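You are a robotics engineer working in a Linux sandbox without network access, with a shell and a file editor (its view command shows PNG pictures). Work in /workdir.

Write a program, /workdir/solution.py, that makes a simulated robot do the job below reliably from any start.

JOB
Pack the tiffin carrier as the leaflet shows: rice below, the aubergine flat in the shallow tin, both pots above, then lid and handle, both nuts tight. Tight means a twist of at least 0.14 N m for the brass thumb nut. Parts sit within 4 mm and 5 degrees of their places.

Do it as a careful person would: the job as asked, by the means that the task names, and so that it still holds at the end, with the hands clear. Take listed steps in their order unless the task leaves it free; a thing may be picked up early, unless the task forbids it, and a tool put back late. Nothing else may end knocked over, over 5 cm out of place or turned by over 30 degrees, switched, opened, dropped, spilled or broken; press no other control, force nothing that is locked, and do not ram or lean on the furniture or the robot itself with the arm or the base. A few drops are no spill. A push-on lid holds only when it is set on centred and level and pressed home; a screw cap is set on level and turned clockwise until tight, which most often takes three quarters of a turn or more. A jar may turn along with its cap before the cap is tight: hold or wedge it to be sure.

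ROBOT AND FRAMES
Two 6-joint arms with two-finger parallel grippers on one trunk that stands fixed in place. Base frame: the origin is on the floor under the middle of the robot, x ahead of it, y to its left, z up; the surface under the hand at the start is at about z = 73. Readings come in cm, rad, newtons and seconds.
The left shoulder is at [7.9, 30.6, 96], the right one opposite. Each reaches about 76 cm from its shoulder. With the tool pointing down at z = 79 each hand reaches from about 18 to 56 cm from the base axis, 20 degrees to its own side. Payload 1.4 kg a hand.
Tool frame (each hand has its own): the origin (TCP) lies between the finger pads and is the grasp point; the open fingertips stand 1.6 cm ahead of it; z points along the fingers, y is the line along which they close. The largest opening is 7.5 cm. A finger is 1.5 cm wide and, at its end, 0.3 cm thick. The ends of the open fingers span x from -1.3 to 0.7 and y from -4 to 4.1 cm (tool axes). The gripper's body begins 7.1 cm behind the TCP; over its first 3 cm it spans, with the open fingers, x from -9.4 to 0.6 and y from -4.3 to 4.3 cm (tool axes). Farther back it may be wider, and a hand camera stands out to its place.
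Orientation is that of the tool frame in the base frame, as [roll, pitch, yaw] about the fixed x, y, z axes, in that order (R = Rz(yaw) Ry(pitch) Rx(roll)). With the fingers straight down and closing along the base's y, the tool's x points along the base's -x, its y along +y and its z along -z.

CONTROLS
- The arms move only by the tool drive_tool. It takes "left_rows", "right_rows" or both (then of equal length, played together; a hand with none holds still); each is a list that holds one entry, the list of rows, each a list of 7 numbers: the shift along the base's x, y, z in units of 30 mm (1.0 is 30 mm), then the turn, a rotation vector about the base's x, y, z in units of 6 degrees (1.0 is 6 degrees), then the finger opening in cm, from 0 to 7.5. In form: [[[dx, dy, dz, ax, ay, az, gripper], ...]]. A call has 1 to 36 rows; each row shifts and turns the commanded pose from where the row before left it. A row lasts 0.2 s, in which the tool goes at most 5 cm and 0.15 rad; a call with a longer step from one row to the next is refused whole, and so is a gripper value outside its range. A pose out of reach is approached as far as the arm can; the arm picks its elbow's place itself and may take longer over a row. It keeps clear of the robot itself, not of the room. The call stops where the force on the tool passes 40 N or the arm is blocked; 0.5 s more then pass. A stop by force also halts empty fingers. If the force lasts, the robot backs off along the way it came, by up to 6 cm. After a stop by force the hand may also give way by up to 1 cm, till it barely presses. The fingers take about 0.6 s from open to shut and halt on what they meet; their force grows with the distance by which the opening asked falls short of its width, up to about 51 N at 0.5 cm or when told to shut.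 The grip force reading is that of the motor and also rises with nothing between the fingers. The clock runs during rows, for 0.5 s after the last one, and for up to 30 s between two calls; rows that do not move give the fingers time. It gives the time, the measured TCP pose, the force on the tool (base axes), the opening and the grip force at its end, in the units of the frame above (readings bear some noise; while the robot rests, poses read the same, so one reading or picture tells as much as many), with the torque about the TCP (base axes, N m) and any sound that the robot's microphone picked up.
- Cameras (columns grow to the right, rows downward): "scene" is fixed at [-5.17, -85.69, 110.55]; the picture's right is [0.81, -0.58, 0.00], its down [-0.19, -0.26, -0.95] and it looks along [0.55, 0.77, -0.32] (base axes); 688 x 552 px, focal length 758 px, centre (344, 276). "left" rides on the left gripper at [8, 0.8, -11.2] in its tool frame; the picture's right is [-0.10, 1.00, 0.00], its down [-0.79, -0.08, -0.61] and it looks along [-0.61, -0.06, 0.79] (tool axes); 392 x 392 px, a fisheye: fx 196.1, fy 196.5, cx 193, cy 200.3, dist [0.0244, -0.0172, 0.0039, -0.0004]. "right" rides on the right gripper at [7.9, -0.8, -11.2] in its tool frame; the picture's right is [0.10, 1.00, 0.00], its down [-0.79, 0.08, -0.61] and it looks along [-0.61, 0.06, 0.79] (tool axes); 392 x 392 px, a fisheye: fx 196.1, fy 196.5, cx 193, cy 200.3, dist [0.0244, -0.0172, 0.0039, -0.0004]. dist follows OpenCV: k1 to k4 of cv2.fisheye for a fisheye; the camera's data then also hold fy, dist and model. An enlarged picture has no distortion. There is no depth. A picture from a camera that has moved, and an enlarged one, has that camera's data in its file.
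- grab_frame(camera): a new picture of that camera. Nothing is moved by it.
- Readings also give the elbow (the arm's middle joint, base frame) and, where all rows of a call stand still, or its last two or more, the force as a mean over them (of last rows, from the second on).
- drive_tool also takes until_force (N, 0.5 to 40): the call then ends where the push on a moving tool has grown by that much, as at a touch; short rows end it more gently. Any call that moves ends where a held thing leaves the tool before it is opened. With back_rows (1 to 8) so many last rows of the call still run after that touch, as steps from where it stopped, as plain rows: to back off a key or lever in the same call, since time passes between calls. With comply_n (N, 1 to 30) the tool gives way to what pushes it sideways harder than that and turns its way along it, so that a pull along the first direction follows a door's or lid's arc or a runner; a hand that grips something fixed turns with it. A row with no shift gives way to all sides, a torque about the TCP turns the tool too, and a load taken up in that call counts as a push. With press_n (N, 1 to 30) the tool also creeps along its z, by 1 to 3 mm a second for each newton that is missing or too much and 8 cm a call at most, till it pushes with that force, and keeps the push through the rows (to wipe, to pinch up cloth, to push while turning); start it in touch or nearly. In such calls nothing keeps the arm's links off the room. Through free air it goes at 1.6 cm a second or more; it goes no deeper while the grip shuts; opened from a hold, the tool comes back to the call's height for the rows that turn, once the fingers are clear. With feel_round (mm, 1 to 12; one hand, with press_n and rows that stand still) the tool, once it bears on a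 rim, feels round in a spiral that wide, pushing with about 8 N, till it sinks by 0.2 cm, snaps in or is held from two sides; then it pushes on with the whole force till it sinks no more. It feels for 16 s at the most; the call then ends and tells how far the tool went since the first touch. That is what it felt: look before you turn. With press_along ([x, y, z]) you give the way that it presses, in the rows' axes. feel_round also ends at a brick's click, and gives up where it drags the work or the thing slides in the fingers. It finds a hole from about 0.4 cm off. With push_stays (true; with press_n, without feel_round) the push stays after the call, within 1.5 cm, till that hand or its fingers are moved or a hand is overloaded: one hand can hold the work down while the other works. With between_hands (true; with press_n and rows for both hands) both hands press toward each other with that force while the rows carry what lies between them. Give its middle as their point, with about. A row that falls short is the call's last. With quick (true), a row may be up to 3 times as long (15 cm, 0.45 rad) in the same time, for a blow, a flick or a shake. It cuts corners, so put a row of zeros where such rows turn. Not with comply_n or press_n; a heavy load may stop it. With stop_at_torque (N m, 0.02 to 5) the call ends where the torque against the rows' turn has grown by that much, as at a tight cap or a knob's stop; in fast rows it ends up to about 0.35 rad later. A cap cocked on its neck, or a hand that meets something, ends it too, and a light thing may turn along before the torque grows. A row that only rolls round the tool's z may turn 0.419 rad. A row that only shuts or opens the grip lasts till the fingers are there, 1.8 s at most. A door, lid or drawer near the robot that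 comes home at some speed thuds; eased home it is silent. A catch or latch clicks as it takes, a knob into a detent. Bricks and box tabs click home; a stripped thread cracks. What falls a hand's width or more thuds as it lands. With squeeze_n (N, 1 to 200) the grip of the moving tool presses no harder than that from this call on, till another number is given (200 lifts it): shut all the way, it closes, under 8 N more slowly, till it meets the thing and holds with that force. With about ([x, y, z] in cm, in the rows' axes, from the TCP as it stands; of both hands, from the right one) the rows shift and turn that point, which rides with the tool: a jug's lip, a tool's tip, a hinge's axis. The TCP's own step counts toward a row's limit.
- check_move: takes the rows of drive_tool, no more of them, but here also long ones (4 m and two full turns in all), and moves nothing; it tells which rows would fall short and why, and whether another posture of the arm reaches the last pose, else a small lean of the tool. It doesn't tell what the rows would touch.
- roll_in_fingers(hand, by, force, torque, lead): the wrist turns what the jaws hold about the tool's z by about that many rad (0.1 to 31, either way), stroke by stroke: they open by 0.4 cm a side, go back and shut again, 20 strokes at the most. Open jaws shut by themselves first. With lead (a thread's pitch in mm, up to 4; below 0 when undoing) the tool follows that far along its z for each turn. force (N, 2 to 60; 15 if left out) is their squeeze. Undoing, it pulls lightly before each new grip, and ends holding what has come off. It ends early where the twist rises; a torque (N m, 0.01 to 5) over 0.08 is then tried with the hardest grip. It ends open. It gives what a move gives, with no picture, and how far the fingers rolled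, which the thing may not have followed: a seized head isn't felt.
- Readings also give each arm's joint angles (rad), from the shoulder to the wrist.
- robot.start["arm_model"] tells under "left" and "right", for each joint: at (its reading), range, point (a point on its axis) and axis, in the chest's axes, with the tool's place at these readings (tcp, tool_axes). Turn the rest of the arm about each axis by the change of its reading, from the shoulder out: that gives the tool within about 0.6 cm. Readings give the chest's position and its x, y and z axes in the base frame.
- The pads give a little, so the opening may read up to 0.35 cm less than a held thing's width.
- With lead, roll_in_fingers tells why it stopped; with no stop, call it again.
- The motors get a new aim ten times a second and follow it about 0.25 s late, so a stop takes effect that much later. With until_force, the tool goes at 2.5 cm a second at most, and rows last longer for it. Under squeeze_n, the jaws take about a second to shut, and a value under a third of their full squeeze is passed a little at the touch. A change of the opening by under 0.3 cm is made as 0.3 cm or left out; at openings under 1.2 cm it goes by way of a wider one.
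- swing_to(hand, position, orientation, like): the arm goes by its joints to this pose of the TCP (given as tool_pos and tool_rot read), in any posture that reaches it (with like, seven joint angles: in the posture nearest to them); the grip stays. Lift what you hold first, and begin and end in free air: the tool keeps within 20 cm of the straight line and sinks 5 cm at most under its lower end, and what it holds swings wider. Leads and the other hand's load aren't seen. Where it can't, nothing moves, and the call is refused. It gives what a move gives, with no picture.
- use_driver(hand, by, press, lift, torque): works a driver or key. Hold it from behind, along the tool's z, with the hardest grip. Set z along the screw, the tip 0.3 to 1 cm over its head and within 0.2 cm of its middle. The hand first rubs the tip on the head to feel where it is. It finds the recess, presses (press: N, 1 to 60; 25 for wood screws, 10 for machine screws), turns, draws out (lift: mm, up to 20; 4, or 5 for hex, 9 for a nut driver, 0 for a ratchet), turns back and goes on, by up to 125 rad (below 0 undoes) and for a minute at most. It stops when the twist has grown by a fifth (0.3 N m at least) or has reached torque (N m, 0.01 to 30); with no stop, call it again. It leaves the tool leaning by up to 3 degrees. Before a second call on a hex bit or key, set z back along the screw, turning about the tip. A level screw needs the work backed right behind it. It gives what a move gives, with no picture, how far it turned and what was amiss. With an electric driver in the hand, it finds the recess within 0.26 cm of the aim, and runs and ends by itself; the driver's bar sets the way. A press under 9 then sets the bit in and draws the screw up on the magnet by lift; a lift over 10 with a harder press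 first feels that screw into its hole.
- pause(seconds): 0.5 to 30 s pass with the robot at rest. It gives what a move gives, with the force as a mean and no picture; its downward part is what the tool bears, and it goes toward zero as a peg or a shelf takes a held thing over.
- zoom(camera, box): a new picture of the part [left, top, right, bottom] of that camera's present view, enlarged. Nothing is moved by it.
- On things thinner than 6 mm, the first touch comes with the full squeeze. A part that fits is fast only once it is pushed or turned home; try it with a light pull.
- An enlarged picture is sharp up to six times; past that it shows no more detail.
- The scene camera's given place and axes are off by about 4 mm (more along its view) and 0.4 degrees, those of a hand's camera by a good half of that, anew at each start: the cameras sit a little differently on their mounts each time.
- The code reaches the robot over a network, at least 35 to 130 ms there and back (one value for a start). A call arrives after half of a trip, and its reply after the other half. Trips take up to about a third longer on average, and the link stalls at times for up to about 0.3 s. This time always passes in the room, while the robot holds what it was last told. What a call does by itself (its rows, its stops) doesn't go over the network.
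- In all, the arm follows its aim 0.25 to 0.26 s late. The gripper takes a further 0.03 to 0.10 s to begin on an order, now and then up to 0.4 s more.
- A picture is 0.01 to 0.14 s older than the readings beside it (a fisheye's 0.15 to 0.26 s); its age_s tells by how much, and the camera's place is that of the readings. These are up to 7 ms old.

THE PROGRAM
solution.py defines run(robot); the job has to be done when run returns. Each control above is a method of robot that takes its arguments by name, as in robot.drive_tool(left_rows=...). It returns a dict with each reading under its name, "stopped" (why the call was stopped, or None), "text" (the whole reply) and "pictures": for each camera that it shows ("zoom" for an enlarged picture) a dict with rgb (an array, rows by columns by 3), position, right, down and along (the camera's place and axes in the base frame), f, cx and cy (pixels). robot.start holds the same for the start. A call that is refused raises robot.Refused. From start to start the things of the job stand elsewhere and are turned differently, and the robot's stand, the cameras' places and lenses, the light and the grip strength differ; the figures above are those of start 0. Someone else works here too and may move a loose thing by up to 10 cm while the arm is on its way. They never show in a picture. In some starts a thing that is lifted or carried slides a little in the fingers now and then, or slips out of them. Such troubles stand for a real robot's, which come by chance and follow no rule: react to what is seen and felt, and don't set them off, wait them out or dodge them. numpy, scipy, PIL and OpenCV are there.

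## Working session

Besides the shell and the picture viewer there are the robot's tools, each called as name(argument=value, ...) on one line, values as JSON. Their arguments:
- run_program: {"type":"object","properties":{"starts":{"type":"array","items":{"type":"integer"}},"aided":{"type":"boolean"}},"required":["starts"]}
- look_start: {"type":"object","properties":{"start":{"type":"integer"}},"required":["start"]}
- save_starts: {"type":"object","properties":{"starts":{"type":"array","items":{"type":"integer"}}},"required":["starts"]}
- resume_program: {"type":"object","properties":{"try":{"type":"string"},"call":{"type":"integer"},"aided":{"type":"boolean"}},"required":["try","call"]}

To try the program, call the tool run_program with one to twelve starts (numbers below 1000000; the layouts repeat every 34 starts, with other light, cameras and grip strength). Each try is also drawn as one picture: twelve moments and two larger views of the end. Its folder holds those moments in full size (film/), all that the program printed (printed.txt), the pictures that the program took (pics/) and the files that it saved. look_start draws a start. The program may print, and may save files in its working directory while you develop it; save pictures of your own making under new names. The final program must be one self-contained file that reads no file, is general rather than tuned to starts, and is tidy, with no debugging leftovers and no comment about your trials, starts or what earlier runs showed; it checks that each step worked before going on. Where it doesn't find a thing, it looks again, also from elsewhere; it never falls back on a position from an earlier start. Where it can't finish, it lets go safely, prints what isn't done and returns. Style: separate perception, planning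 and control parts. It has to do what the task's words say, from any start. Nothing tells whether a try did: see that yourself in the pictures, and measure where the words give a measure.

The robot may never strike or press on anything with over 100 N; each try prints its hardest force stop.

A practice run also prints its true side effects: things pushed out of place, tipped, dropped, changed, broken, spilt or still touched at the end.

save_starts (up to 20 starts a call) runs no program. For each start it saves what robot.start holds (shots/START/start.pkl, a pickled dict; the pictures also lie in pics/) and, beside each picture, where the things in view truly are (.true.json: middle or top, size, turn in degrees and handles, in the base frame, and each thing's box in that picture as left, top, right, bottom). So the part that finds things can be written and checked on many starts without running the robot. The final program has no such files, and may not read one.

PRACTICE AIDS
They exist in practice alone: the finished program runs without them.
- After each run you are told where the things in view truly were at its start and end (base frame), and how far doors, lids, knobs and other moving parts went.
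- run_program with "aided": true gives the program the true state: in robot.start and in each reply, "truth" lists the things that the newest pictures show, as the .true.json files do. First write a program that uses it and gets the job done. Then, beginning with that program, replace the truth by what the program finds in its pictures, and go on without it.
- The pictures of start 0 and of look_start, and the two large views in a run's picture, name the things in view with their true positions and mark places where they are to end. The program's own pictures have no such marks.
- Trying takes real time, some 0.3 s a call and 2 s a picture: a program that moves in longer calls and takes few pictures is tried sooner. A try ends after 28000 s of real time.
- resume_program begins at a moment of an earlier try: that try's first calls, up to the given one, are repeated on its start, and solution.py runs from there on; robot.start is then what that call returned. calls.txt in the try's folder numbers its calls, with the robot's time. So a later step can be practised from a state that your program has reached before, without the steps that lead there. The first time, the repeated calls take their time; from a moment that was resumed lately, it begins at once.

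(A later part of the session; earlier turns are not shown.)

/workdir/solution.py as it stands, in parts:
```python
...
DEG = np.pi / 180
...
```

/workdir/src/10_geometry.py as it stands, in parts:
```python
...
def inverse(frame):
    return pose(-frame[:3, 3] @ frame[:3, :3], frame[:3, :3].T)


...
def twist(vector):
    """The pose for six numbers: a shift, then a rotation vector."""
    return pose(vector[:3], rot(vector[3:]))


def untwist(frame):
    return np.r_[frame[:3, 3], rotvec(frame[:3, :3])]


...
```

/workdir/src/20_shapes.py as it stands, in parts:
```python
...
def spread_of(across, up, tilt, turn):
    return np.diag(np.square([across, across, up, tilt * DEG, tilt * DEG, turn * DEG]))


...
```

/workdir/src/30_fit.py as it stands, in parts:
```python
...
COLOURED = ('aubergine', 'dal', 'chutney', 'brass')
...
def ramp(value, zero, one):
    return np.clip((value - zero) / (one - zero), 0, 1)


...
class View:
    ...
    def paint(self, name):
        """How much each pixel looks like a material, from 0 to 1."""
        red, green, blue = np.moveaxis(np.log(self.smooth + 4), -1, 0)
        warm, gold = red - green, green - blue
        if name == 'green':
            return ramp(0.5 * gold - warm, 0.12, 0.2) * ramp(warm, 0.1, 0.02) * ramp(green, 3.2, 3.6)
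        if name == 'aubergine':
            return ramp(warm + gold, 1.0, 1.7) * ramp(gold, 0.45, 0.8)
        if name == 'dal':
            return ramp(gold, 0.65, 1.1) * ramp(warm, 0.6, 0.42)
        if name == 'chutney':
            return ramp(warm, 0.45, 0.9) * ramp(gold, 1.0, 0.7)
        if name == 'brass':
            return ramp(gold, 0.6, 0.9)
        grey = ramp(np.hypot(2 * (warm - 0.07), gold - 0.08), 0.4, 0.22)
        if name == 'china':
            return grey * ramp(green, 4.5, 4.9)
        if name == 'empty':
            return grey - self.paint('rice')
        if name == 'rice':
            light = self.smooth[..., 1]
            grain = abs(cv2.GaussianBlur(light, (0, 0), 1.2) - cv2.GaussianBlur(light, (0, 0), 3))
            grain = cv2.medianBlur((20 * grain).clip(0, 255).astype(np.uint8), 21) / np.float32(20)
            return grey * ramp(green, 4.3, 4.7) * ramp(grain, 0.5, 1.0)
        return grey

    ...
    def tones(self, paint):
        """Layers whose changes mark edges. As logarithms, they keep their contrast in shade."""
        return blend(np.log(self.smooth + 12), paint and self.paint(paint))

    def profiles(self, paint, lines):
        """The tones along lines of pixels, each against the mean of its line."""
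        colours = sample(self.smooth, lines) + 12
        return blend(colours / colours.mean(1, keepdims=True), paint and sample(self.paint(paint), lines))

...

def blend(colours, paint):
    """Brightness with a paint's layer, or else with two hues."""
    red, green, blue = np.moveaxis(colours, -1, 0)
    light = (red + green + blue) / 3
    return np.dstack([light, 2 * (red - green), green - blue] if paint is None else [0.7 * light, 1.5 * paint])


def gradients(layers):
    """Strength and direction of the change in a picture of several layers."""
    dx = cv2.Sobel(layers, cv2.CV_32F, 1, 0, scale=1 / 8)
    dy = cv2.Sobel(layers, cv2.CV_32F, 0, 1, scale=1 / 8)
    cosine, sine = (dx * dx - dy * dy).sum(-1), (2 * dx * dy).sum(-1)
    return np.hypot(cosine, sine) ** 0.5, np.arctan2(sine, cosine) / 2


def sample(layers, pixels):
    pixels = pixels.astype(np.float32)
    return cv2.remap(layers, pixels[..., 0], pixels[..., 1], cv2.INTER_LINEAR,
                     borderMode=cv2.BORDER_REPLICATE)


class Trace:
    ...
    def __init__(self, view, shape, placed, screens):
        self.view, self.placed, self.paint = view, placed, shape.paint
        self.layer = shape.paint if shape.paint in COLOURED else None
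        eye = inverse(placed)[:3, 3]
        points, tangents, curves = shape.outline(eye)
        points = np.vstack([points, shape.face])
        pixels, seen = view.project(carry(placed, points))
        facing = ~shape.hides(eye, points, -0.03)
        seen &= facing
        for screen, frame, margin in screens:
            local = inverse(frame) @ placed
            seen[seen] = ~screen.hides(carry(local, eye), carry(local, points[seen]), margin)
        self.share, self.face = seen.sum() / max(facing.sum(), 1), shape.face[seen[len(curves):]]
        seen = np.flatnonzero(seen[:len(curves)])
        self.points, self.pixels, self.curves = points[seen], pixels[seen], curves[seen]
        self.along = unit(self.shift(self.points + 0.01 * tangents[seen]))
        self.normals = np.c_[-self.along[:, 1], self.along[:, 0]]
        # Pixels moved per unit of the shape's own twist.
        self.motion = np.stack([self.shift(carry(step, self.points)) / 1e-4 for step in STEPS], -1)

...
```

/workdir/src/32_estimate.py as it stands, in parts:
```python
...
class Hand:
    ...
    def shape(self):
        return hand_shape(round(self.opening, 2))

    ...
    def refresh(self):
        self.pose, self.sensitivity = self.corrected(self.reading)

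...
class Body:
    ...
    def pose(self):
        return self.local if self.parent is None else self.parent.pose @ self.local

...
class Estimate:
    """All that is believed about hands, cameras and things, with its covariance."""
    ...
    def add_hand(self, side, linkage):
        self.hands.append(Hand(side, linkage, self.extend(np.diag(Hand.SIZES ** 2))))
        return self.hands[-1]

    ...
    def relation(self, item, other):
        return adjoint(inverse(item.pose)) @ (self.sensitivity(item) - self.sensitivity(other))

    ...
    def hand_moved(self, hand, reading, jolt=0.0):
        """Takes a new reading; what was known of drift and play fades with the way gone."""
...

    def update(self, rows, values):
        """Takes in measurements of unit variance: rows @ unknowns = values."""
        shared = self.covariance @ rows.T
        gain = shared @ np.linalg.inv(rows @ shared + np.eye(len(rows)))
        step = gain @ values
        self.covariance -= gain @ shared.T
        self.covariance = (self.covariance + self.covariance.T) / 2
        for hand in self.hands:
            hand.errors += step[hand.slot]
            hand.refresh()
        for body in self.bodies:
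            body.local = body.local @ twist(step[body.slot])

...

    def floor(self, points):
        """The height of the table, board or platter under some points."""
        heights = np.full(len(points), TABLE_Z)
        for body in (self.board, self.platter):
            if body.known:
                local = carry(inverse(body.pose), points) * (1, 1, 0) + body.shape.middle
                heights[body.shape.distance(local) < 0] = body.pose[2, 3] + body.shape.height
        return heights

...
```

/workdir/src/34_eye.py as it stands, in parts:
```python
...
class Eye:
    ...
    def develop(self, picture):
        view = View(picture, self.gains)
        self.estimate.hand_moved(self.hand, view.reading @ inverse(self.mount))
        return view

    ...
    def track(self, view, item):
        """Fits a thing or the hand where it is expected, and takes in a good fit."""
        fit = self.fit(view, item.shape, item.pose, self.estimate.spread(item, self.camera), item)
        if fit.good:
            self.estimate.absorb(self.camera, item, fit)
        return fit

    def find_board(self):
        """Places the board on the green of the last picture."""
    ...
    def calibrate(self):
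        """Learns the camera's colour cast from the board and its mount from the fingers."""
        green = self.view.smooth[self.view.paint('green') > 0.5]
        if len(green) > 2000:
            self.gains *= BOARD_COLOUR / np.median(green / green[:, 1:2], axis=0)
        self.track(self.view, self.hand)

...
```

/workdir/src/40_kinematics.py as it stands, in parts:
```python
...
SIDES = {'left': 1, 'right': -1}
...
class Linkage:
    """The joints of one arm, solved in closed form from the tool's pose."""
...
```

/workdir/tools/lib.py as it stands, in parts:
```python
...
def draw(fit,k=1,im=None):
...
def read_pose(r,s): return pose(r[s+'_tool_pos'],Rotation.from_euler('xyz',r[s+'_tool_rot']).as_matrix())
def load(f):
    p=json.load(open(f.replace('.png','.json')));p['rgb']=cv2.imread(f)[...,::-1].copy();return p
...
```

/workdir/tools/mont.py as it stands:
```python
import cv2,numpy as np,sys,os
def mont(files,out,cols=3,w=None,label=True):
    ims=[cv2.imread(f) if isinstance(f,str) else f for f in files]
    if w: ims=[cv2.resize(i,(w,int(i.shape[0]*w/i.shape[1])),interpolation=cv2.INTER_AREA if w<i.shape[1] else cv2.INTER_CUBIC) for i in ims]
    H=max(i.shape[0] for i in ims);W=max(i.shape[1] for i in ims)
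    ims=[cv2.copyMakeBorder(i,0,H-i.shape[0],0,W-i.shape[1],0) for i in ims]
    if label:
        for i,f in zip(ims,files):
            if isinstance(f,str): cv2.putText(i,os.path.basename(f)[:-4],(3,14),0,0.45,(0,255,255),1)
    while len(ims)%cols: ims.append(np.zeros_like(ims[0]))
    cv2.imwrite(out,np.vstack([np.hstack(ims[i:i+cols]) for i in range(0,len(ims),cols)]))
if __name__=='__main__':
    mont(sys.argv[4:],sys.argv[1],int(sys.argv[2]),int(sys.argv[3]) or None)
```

```bash
cd /workdir; python3 - <<'E'
s=open('src/30_fit.py').read()
a=s.index('def blend');b=s.index('def gradients')
s=s[:a]+'''def blend(colours, name, paint):
    """The layers in which the edges of a thing of some paint show best."""
    red, green, blue = np.moveaxis(colours, -1, 0)
    light = (red + green + blue) / 3
    if name is None:
        return np.dstack([light, 2 * (red - green), green - blue])
    return np.dstack([0.7 * light * (name in COLOURED), 1.5 * paint])


'''+s[b:]
s=s.replace("12), paint and self.paint(paint))","12), paint, paint and self.paint(paint))").replace("keepdims=True), paint and sample(self.paint(paint), lines))","keepdims=True), paint,\n                     paint and sample(self.paint(paint), lines))").replace("self.layer = shape.paint if shape.paint in COLOURED else None","self.layer = shape.paint if shape.paint in (*COLOURED, 'green') else None")
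s=s.replace("return ramp(0.5 * gold - warm, 0.12, 0.2) * ramp(warm, 0.1, 0.02) * ramp(green, 3.2, 3.6)","return ramp(0.5 * gold.clip(max=0.35) - warm, 0.04, 0.2) * ramp(green, 3.0, 3.5)")
open('src/30_fit.py','w').write(s)
s=open('src/32_estimate.py').read()
a=s.index('    def update');b=s.index('    def floor')
s=s[:a]+'''    def correct(self, step):
        for hand in self.hands:
            hand.errors += step[hand.slot]
            hand.refresh()
        for body in self.bodies:
            body.local = body.local @ twist(step[body.slot])

    def absorb(self, camera, item, fit):
        """Takes in a fit of a thing or a hand to a camera's picture."""
        sizes, directions = np.linalg.eigh(fit.information)
        sizes, directions = np.sqrt(sizes[sizes > 1e-3]), directions[:, sizes > 1e-3].T
        root = sizes[:, None] * directions
        noise = np.eye(len(root)) + root @ spread_of(0.015, 0.015, 0.05, 0.05) @ root.T
        rows = root @ self.relation(item, camera)
        shared = self.covariance @ rows.T
        gain = shared @ np.linalg.inv(rows @ shared + noise)
        total = np.zeros(len(gain))
        for _ in range(2):
            offset = untwist(inverse(item.pose) @ camera.pose @ fit.pose)
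            step = gain @ (root @ offset + directions @ fit.pull / sizes + rows @ total) - total
            self.correct(step)
            total += step
        self.covariance -= gain @ shared.T
        self.covariance = (self.covariance + self.covariance.T) / 2

'''+s[b:]
open('src/32_estimate.py','w').write(s)
E
cat > tools/t6.py <<'E'
# board-only tracking against the true camera poses
from lib import *
class Rb: pass
D=pickle.load(open('/tmp/camsa.pkl','rb'));ims=[]
for n in(8,20,0,4):
    if n in(8,20): st,tr,log=pickle.load(open(f'runs/007_start{n}/log.pkl','rb'));log=[(s,r,p) for s,t,r,p in log if p.get('model')=='fisheye']
    else: st,log=pickle.load(open(f'runs/006_start{n}/log.pkl','rb'))
    rb=Rb();rb.start=st;E=Estimate();eyes={};cnt={}
    for s in SIDES:
        h=E.add_hand(s,Linkage(st['arm_model'][s],st['chest position']));h.opening=7.5;E.hand_moved(h,read_pose(st,s));eyes[s]=Eye(rb,E,h)
    for e in eyes.values():e.calibrate()
    for (s,r,p),T in zip(log,D[n][1]):
        cnt[s]=cnt.get(s,0)+1
        if cnt[s]>6:continue
        e=eyes[s];e.hand.opening=r[s+'_grip_width'];e.view=v=e.develop(p)
        if not E.board.known:e.find_board()
        f=e.track(v,E.board);e.calibrate();d=untwist(e.camera.pose@inverse(T[3]))[3:]/DEG
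        print(n,s[0],f'q{f.quality:.2f} s{f.surprise:.0f}',(e.camera.pose-T[3])[:3,3].round(1),d.round(1),end=' | ' if cnt[s]%3 else '\n')
        if cnt[s]==1:ims+=[draw(f),draw(f,1,cv2.cvtColor((v.paint('green')*160).astype('u1'),8))]
mont(ims[:8],'pics/m.jpg',4)
E
timeout 300 python3 tools/t6.py
```

```text
8 l q0.78 s0 [ 0.2  0.6 -0.9] [-0.3 -1.2 -0.8] | 8 l q0.74 s1 [-0.1  0.3 -0.6] [-0.4 -1.5 -0.2] | 8 l q0.82 s6 [-0.1  0.7 -0. ] [-0.3 -0.5 -0. ]
8 l q0.75 s3 [ 0.2 -0.2  0.1] [ 0.1 -0.   0.4] | 8 l q0.80 s4 [-0.1  0.2  0.2] [-0.2 -0.3  0.6] | 8 l q0.76 s2 [-0.2  0.   0.2] [ 0.1 -0.3  0.6]
8 r q0.66 s2 [-0.7  0.2 -1. ] [ 0.2 -1.4  0. ] | 8 r q0.70 s2 [-0.9 -0.3 -0.7] [ 0.4 -1.  -0.2] | 8 r q0.81 s7 [-1.4 -0.4 -0. ] [ 0.1 -0.7 -0.2]
8 r q0.73 s8 [-1.  -0.1  0.1] [-0.  -0.1 -0.7] | 8 r q0.82 s4 [-1.1 -0.4  0.2] [ 0.1 -0.  -0.8] | 8 r q0.64 s2 [-0.7 -0.1  0.2] [ 0.   0.2 -0.6]
20 l q0.65 s0 [-0.2 -0.  -0.1] [-0.4 -0.3  1.5] | 20 l q0.71 s0 [-0.5  0.4  0.2] [-0.3 -0.3  1.4] | 20 l q0.64 s5 [ 0.7  1.  -0.1] [-0.3 -0.3  0.8]
20 l q0.61 s3 [0.8 0.3 0.1] [-0.2 -0.1  1.1] | 20 l q0.81 s6 [0.3 1.1 0.1] [-0.2 -0.4  1.2] | 20 l q0.67 s1 [0.7 0.9 0.1] [-0.4 -0.2  1.2]
20 r q0.48 s1 [ 1.   0.  -0.2] [-0.  -0.6  0.8] | 20 r q0.47 s0 [ 0.9  0.2 -0.2] [ 0.  -0.7  0.8] | 20 r q0.45 s1 [0.4 0.  0. ] [-0.1 -0.6  0.8]
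20 r q0.56 s4 [0.5 0.1 0. ] [ 0.  -0.3  0.6] | 20 r q0.81 s5 [0.6 0.3 0.1] [ 0.  -0.2  0.6] | 20 r q0.75 s2 [0.6 0.2 0.1] [ 0.1 -0.1  0.6]
0 l q0.89 s0 [ 0.3 -0.1  0.2] [0.4 0.6 0.1] | 0 l q0.78 s0 [0.3 0.2 0.2] [-0.2  0.  -0.3] | 0 l q0.80 s4 [0.1 0.1 0.1] [-0.2 -0.5 -0.2]
0 l q0.68 s4 [ 0.  -0.2 -0.4] [ 0.1 -1.   0.1] | 0 l q0.84 s4 [ 0.2 -0.3 -0.1] [ 0.7 -0.5 -0. ] | 0 l q0.77 s0 [ 0.2  0.2 -0.3] [ 0.  -0.6 -0.1]
0 r q0.64 s6 [-1.   2.2  0.2] [ 2.3 -0.7  0.8] | 0 r q0.47 s13 [0.2 1.5 0.2] [ 1.3 -0.9  1.4] | 0 r q0.58 s19 [-0.2  1.4  0.2] [-0.3 -1.8  0.6]
0 r q0.47 s19 [-0.1  1.7 -0.1] [ 0.2 -1.   0.7] | 0 r q0.62 s50 [0.8 0.3 0.1] [-0.4 -0.7  1.2] | 0 r q0.66 s2 [1.2 1.3 0.7] [-0.6  0.5  0.8]
4 l q0.70 s1 [-0.3 -0.3  0.9] [0.5 4.2 3.5] | 4 l q0.65 s25 [-0.6 -0.3  1.4] [0.2 1.4 3.6] | 4 l q0.58 s7 [ 0.6 -0.3  1.5] [0.  2.6 2.8]
4 l q0.57 s17 [-0.8 -0.3  1. ] [-0.7  1.8  2.3] | 4 l q0.65 s15 [-0.9 -0.4  0.5] [0.  1.  1.8] | 4 l q0.58 s5 [-1.3  0.4  0.2] [-0.4  0.1  1.4]
4 r q0.59 s8 [-1.3 -0.5  3.1] [ 0.4 -1.3  0.8] | 4 r q0.56 s9 [-1.3  0.2  3.9] [-0.2 -1.   0.6] | 4 r q0.66 s27 [ 0.1 -0.8  1.2] [0.8 1.4 1.4]
4 r q0.48 s15 [-0.4 -0.8  2.6] [1.6 1.2 1. ] | 4 r q0.51 s4 [-0.4 -0.8  2.3] [ 1.5 -0.8  1.2] | 4 r q0.56 s10 [-0.9 -0.6  2.8] [ 1.1 -1.2  0.7]
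```

View /workdir/pics/m.jpg

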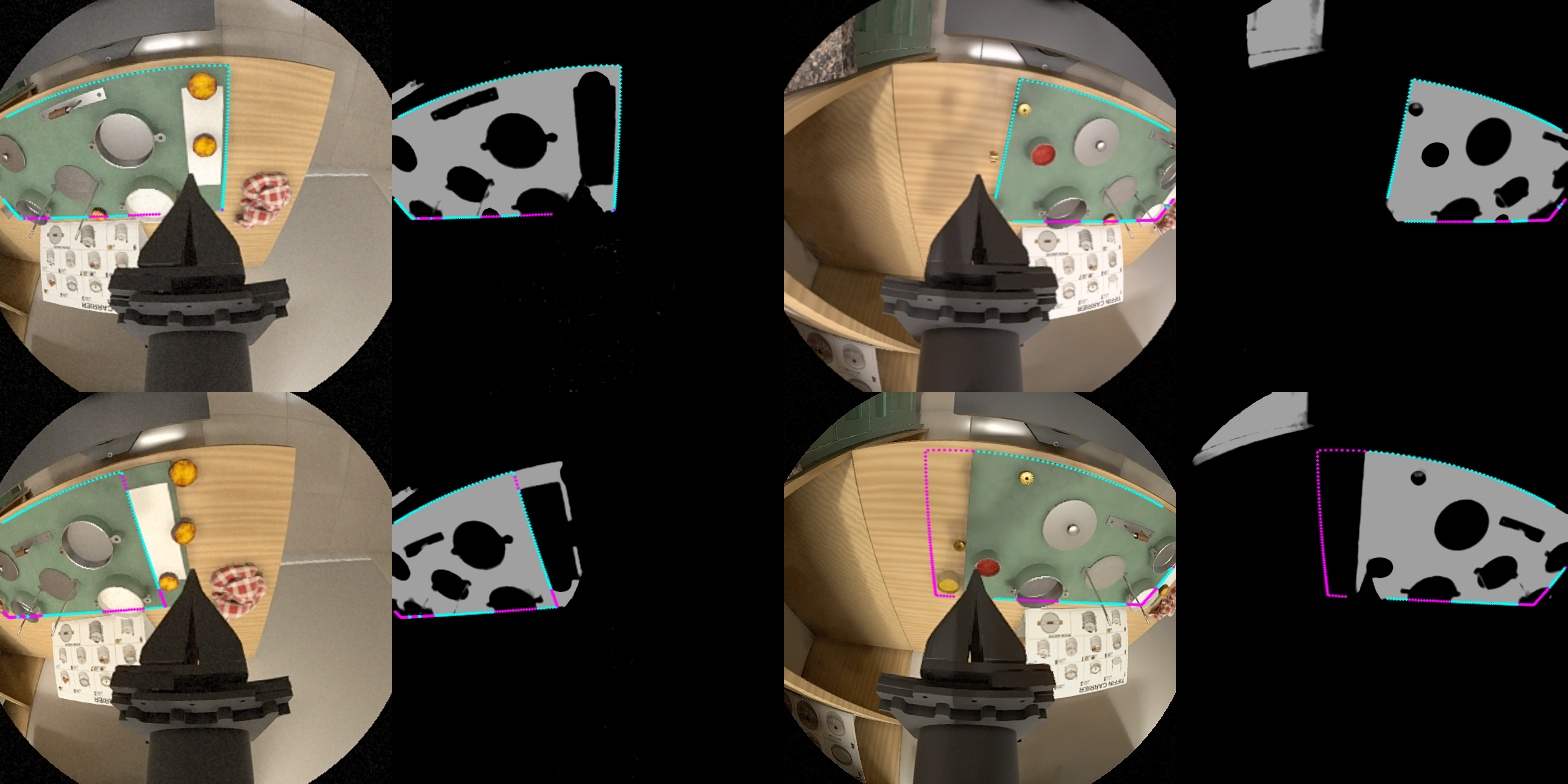

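```bash
cd /workdir; ls; ls src tools runs; wc -l src/*.py tools/*.py
```

```text
cal1.pkl
fits.pkl
pics
runs
shots
solution.py
src
start0
tools
runs:
003_start0
004_start0
005_start0
005_start16
005_start25
005_start4
006_start0
006_start16
006_start25
006_start4
007_start14
007_start17
007_start20
007_start8

src:
10_geometry.py
20_shapes.py
30_fit.py
32_estimate.py
34_eye.py
40_kinematics.py

tools:
cal0.py
cal1.py
cal2.py
lib.py
meas.py
mock.py
mont.py
summ.py
t1.py
t2.py
t3.py
t4.py
t5.py
t6.py
tune.py
  214 src/10_geometry.py
  155 src/20_shapes.py
  293 src/30_fit.py
  184 src/32_estimate.py
  175 src/34_eye.py
   60 src/40_kinematics.py
   45 tools/cal0.py
   36 tools/cal1.py
   28 tools/cal2.py
   35 tools/lib.py
   25 tools/meas.py
   22 tools/mock.py
   13 tools/mont.py
   12 tools/summ.py
   10 tools/t1.py
   30 tools/t2.py
   46 tools/t3.py
   28 tools/t4.py
   28 tools/t5.py
   20 tools/t6.py
   36 tools/tune.py
 1495 total
```

```bash
cd /workdir; cat src/10_geometry.py src/20_shapes.py
```

```text
"""Packs the tiffin carrier as its leaflet shows.

Lengths are in cm, angles in rad, poses are 4 x 4 matrices in the base frame.
The file has five parts: geometry, the shapes of the things, perception,
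planning and control; the steps of the job follow at the end.
"""
import itertools
from functools import cache

import cv2
import numpy as np
from scipy.spatial import ConvexHull
from scipy.spatial.transform import Rotation

cv2.setNumThreads(1)

# =============================================================================
# Geometry
# =============================================================================

DEG = np.pi / 180
EX, EY, EZ = np.eye(3)


def unit(v):
    v = np.asarray(v, float)
    return v / (np.linalg.norm(v, axis=-1, keepdims=True) + 1e-12)


def wrap(angle):
    return (angle + np.pi) % (2 * np.pi) - np.pi


def skew(v):
    return np.array([[0, -v[2], v[1]], [v[2], 0, -v[0]], [-v[1], v[0], 0.0]])


def rot(vector):
    return cv2.Rodrigues(np.asarray(vector, float))[0]


def rotvec(matrix):
    return Rotation.from_matrix(matrix).as_rotvec()


def pose(position=(0, 0, 0), rotation=None):
    result = np.eye(4)
    result[:3, 3] = position
    if rotation is not None:
        result[:3, :3] = rotation
    return result


def upright(x, y, z, yaw=0.0):
    return pose((x, y, z), rot(EZ * yaw))


def inverse(frame):
    return pose(-frame[:3, 3] @ frame[:3, :3], frame[:3, :3].T)


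def carry(frame, points):
    """Takes points given in a frame into that frame's parent."""
    return np.asarray(points, float) @ frame[:3, :3].T + frame[:3, 3]


def twist(vector):
    """The pose for six numbers: a shift, then a rotation vector."""
    return pose(vector[:3], rot(vector[3:]))


def untwist(frame):
    return np.r_[frame[:3, 3], rotvec(frame[:3, :3])]


def adjoint(frame):
    """Takes a small twist given in a frame into that frame's parent."""
    result = np.zeros((6, 6))
    result[:3, :3] = result[3:, 3:] = frame[:3, :3]
    result[:3, 3:] = skew(frame[:3, 3]) @ frame[:3, :3]
    return result


def raised(frame, height):
    return pose(frame[:3, 3] + EZ * height, frame[:3, :3])


def yaw_of(frame):
    return np.arctan2(frame[1, 0], frame[0, 0])


def tilt_of(frame):
    return np.arccos(np.clip(frame[2, 2], -1, 1))


def tipping(axis):
    """The shortest rotation that takes z to an axis."""
    axis = unit(axis)
    return rot(unit(np.cross(EZ, axis) + 1e-9 * EX) * np.arccos(np.clip(axis[2], -1, 1)))


def levelled(frame):
    return pose(frame[:3, 3], tipping(frame[:3, 2]).T @ frame[:3, :3])


def gap(first, second):
    """Distance and angle between two poses."""
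    return (np.linalg.norm(second[:3, 3] - first[:3, 3]),
            np.linalg.norm(rotvec(second[:3, :3] @ first[:3, :3].T)))


def between(first, second, share):
    turn = rotvec(second[:3, :3] @ first[:3, :3].T)
    return pose(first[:3, 3] + share * (second[:3, 3] - first[:3, 3]),
                rot(share * turn) @ first[:3, :3])


def ring(radius, height, count):
    angle = np.linspace(0, 2 * np.pi, count, endpoint=False)
    return np.c_[radius * np.cos(angle), radius * np.sin(angle), np.full(count, height)]


class Tube:
    """A cylinder, with or without a bore, along the z axis of its own frame.

    `edges` names what a picture shows of it: T and B are the outer edges at
    the top and the bottom, t and b those of the bore, S the two flanks.
    """

    def __init__(self, radius, bottom, top, edges='', bore=0.0, frame=None):
        self.radius, self.bottom, self.top = radius, bottom, top
        self.edges, self.bore = edges, bore
        self.frame = np.eye(4) if frame is None else frame
        self.inverse = inverse(self.frame)

    def moved(self, frame):
        return Tube(self.radius, self.bottom, self.top, self.edges, self.bore, frame @ self.frame)

    def outline(self, eye):
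        """Curves seen from a point, each as (points, tangents)."""
        curves = []
        for letter in self.edges.replace('S', ''):
            radius = self.radius if letter.isupper() else self.bore
            height = self.top if letter in 'Tt' else self.bottom
            points = ring(radius, height, int(28 * radius ** 0.6))
            curves.append((points, np.cross(EZ, points) / radius))
        eye = carry(self.inverse, eye)
        reach = np.hypot(eye[0], eye[1])
        if 'S' in self.edges and reach > 1.2 * self.radius:
            count = max(3, int(4 * (self.top - self.bottom) ** 0.7))
            heights = self.bottom + (np.arange(count) + 0.5) / count * (self.top - self.bottom)
            for sign in (1, -1):
                angle = np.arctan2(eye[1], eye[0]) + sign * np.arccos(self.radius / reach)
                flank = self.radius * np.array([np.cos(angle), np.sin(angle), 0])
                curves.append((flank + np.outer(heights, EZ), np.tile(EZ, (count, 1))))
        return [(carry(self.frame, p), t @ self.frame[:3, :3].T) for p, t in curves]

    def hides(self, eye, points, margin):
        """Which lines of sight pass through the tube, grown by a margin."""
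        start = carry(self.inverse, points)
        ray = carry(self.inverse, eye) - start + 1e-9
        ends = (np.array([[self.bottom - margin], [self.top + margin]]) - start[:, 2]) / ray[:, 2]
        a = (ray[:, :2] ** 2).sum(1)
        b = (ray[:, :2] * start[:, :2]).sum(1)
        c = (start[:, :2] ** 2).sum(1)
        root = np.sqrt(np.maximum(b * b - a * (c - (self.radius + margin) ** 2), 0))
        enter = np.maximum(np.maximum(ends.min(0), (-b - root) / a), 0)
        leave = np.minimum(np.minimum(ends.max(0), (-b + root) / a), 1)
        widest = np.maximum((a * enter + 2 * b) * enter, (a * leave + 2 * b) * leave) + c
        return (enter < leave) & (widest > max(self.bore - margin, 0) ** 2)

    def distance(self, points):
        points = carry(self.inverse, points)
        radius = np.hypot(points[..., 0], points[..., 1])
        across = np.maximum(radius - self.radius, self.bore - radius if self.bore else -np.inf)
        along = np.maximum(points[..., 2] - self.top, self.bottom - points[..., 2])
        return np.hypot(across.clip(0), along.clip(0)) + np.maximum(across, along).clip(max=0)


class Hull:
    """A convex solid; `edges` holds the ends of each edge that a picture shows."""

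    def __init__(self, corners, edges=()):
        self.corners = np.array(corners, float)
        self.planes = np.unique(ConvexHull(self.corners).equations.round(6), axis=0)
        self.edges = np.array(edges, float).reshape(-1, 2, 3)

    def moved(self, frame):
        return Hull(carry(frame, self.corners), carry(frame, self.edges))

    def outline(self, eye):
        curves = []
        for start, end in self.edges:
            count = max(3, int(4 * np.linalg.norm(end - start) ** 0.7))
            points = start + np.outer((np.arange(count) + 0.5) / count, end - start)
            curves.append((points, np.tile(unit(end - start), (count, 1))))
        return curves

    def hides(self, eye, points, margin):
        outside = points @ self.planes[:, :3].T + self.planes[:, 3] - margin
        slope = (eye - points) @ self.planes[:, :3].T + 1e-9
        crossing = -outside / slope
        enter = np.where(slope < 0, crossing, 0).max(1).clip(0)
        leave = np.where(slope > 0, crossing, 1).min(1).clip(max=1)
        return enter < leave

    def distance(self, points):
        return (points @ self.planes[:, :3].T + self.planes[:, 3]).max(-1)


def box(xs, ys, zs, border=()):
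    return Hull(list(itertools.product(xs, ys, zs)), list(zip(border[:-1], border[1:])))


# =============================================================================
# Shapes: each stands on the origin of its own frame, with its axis along z
# =============================================================================

TABLE_Z = 73.0
BOARD_HALF, BOARD_HEIGHT = np.array([19.0, 39.0]), 1.2
BOARD_Z = TABLE_Z + BOARD_HEIGHT
ROD_X, ROD_HEIGHT, PLATE_HEIGHT = 7.4, 17.2, 0.4
TIN_RADIUS, TIN_BORE, TIN_FLOOR = 6.25, 6.0, 0.3
EAR_TOP, EAR_BOTTOM = 0.43, 1.43  # below a tin's rim
LID_PLUG, BAR_PLATE = 0.5, 0.3
ENDS = (1, -1)


class Shape:
    """The solids of a thing, and the points of its level face that show its paint.

    It looks the same after each of `symmetry` equal turns; 0 means any turn.
    """

    def __init__(self, solids, radius, height, paint=None, face=(), symmetry=2, roughness=0.015):
        self.solids, self.radius, self.height = solids, radius, height
        self.paint, self.face = paint, np.reshape(face, (-1, 3))
        self.symmetry, self.roughness = symmetry, roughness
        self.middle = EZ * height / 2
        self.extent = np.hypot(radius, height / 2)

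    def distance(self, points):
        return np.min([solid.distance(points) for solid in self.solids], axis=0)

    def hides(self, eye, points, margin):
        return np.any([solid.hides(eye, points, margin) for solid in self.solids], axis=0)

    def outline(self, eye):
        """Points, their tangents and the number of the curve that each lies on."""
        curves = [curve for solid in self.solids for curve in solid.outline(eye)]
        points, tangents = (np.vstack(part) for part in zip(*curves))
        return points, tangents, np.repeat(np.arange(len(curves)), [len(c[0]) for c in curves])

    def spread(self, across, up, tilt, turn):
        """The covariance of a pose that is unsure by so many cm and degrees."""
        return spread_of(across, up, tilt, turn if self.symmetry else 0.01)

    def joined(self, other, frame):
        """This shape with another one fixed to it."""
        covers = np.ptp(other.face, axis=0)[:2].min() > TIN_RADIUS
        return Shape(self.solids + [solid.moved(frame) for solid in other.solids], self.radius,
                     max(self.height, frame[2, 3] + other.height), self.paint,
                     carry(frame, other.face) if covers else self.face)


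def spread_of(across, up, tilt, turn):
    return np.diag(np.square([across, across, up, tilt * DEG, tilt * DEG, turn * DEG]))


def at_rod(end, height=0.0):
    return pose((end * ROD_X, 0, height))


def disc(radius, height):
    return np.vstack([ring(radius, height, 20), ring(0.6 * radius, height, 10)])


def strip(xs, ys, height):
    return np.array([(x, y, height) for x in xs for y in ys])


def slab(half, bottom, top):
    rim = [(x * half[0], y * half[1], top) for x, y in ((1, 1), (1, -1), (-1, -1), (-1, 1), (1, 1))]
    return box((-half[0], half[0]), (-half[1], half[1]), (bottom, top), rim)


def flat_shape(half, height, paint):
    spots = np.linspace(-0.85, 0.85, 8)
    return Shape([slab(half, 0, height)], np.hypot(*half), height, paint,
                 strip(half[0] * spots, half[1] * spots, height), roughness=0.05)


def rod_solids(end):
    return [Tube(0.3, PLATE_HEIGHT, 14.8, 'S', frame=at_rod(end)),
            Tube(0.3, 14.8, ROD_HEIGHT - 0.12, 'ST', frame=at_rod(end)),
            Tube(0.2, ROD_HEIGHT - 0.12, ROD_HEIGHT, 'T', frame=at_rod(end))]


def frame_shape():
    solids = [Tube(6.6, 0, PLATE_HEIGHT, 'T')]
    for end in ENDS:
        tab = [(end * x, y, PLATE_HEIGHT) for x, y in ((6.6, 1.2), (8.6, 1.2), (8.6, -1.2), (6.6, -1.2))]
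        solids += [box((end * 6.3, end * 8.6), (-1.2, 1.2), (0, PLATE_HEIGHT + 0.04), tab),
                   *rod_solids(end)]
    return Shape(solids, 8.7, ROD_HEIGHT, 'steel', disc(6.1, PLATE_HEIGHT))


def tin_shape(height, paint='empty', filled=TIN_FLOOR):
    solids = [Tube(TIN_RADIUS, 0, height - 0.03, 'Tt', TIN_BORE), Tube(5.96, 0, filled, 'T')]
    ear = (height - EAR_BOTTOM, height - EAR_TOP)
    for end in ENDS:
        solids += [Tube(0.95, *ear, 'Tt', 0.405, at_rod(end)),
                   box((end * 6.2, end * 6.7), (-0.5, 0.5), (ear[0], ear[1] + 0.05))]
    return Shape(solids, 8.4, height, paint, disc(5.6, height))


def pot_shape(paint):
    return Shape([Tube(2.8, 0, 3.37, 'TtBS', 2.62), Tube(2.6, 0, 2.0)], 2.8, 3.4,
                 paint, disc(2.25, 3.4), symmetry=0)


def bar_shape():
    across = pose(EZ * 4.2, rot(EY * np.pi / 2))
    solids = [slab((8.6, 1.2), 0, BAR_PLATE), Tube(0.75, -1.85, 1.85, 'STB', frame=across),
              Tube(0.3, -2.9, 2.9, frame=across)]
    for end in ENDS:
        solids += [Tube(0.45, BAR_PLATE - 0.01, BAR_PLATE, 'T', frame=at_rod(end)),
                   Tube(0.3, BAR_PLATE, 4.0, frame=pose(EX * end * 2.9))]
    return Shape(solids, 8.7, 4.95, 'steel',
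                 strip((-8.2, -6.4, -4.6, 4.6, 6.4, 8.2), (-0.7, 0.7), BAR_PLATE))


# A finger's cross-sections in the tool's frame: z, least x, greatest x, thickness.
FINGER = [(1.57, -0.65, 0.4, 0.22), (0.0, -1.9, 0.5, 0.48), (-1.4, -2.85, 0.55, 0.72),
          (-3.3, -4.0, 0.6, 1.52), (-4.8, -9.4, 0.6, 2.2), (-6.5, -9.4, 0.6, 2.5)]


@cache
def hand_shape(opening):
    """The gripper in the tool's frame."""
    solids = [box((-9.4, 0.6), (-4.5, 4.5), (-8.4, -6.5)), Tube(3.2, -27, -8.4, frame=pose(-4.4 * EX)),
              box((6.7, 10.0), (-2.2, 2.2), (-13.7, -12.0))]
    for end, pair in itertools.product(ENDS, zip(FINGER[:-1], FINGER[1:])):
        near, far = ([(x, end * (opening / 2 + y), z) for x, y in
                      ((back, 0), (back, 0.6 * thick), (front, thick), (front, 0))]
                     for z, back, front, thick in pair)
        edges = [(near[0], far[0]), (near[2], far[2])] if far[0][2] > -4 else []
        if pair[0] is FINGER[0]:
            edges.append((near[3], near[2]))
        solids.append(Hull(near + far, edges))
    shape = Shape(solids, 11.0, 30.0)
    shape.middle = -12 * EZ
    return shape


BOARD = flat_shape(BOARD_HALF, BOARD_HEIGHT, 'green')
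PLATTER = flat_shape((11.75, 3.7), 0.6, 'china')
FRAME = frame_shape()
RICE_TIN, SHALLOW_TIN, DEEP_TIN = tin_shape(4.8, 'rice', 3.05), tin_shape(3.0), tin_shape(4.8)
ROUND = Shape([Tube(2.38, 0, 1.7, 'TBS')], 2.45, 1.7, 'aubergine', disc(1.9, 1.7), 0, 0.06)
DAL_POT, CHUTNEY_POT = pot_shape('dal'), pot_shape('chutney')
LID = Shape([Tube(6.35, LID_PLUG, 0.72, 'T'), Tube(5.9, 0, LID_PLUG), Tube(0.75, 0.72, 1.55),
             Tube(1.3, 1.55, 2.43, 'TS'), Tube(0.6, 2.43, 2.7)], 6.35, 2.7,
            'steel', disc(5.9, 0.75), symmetry=0)
BAR = bar_shape()
NUT = Shape([Tube(1.25, 0.5, 1.48, 'TBS'), Tube(1.1, 1.48, 1.6, 't', 0.33), Tube(0.65, 0, 0.5, 'BS')],
            1.3, 1.6, 'brass', disc(1.0, 1.6), 0, 0.035)
```

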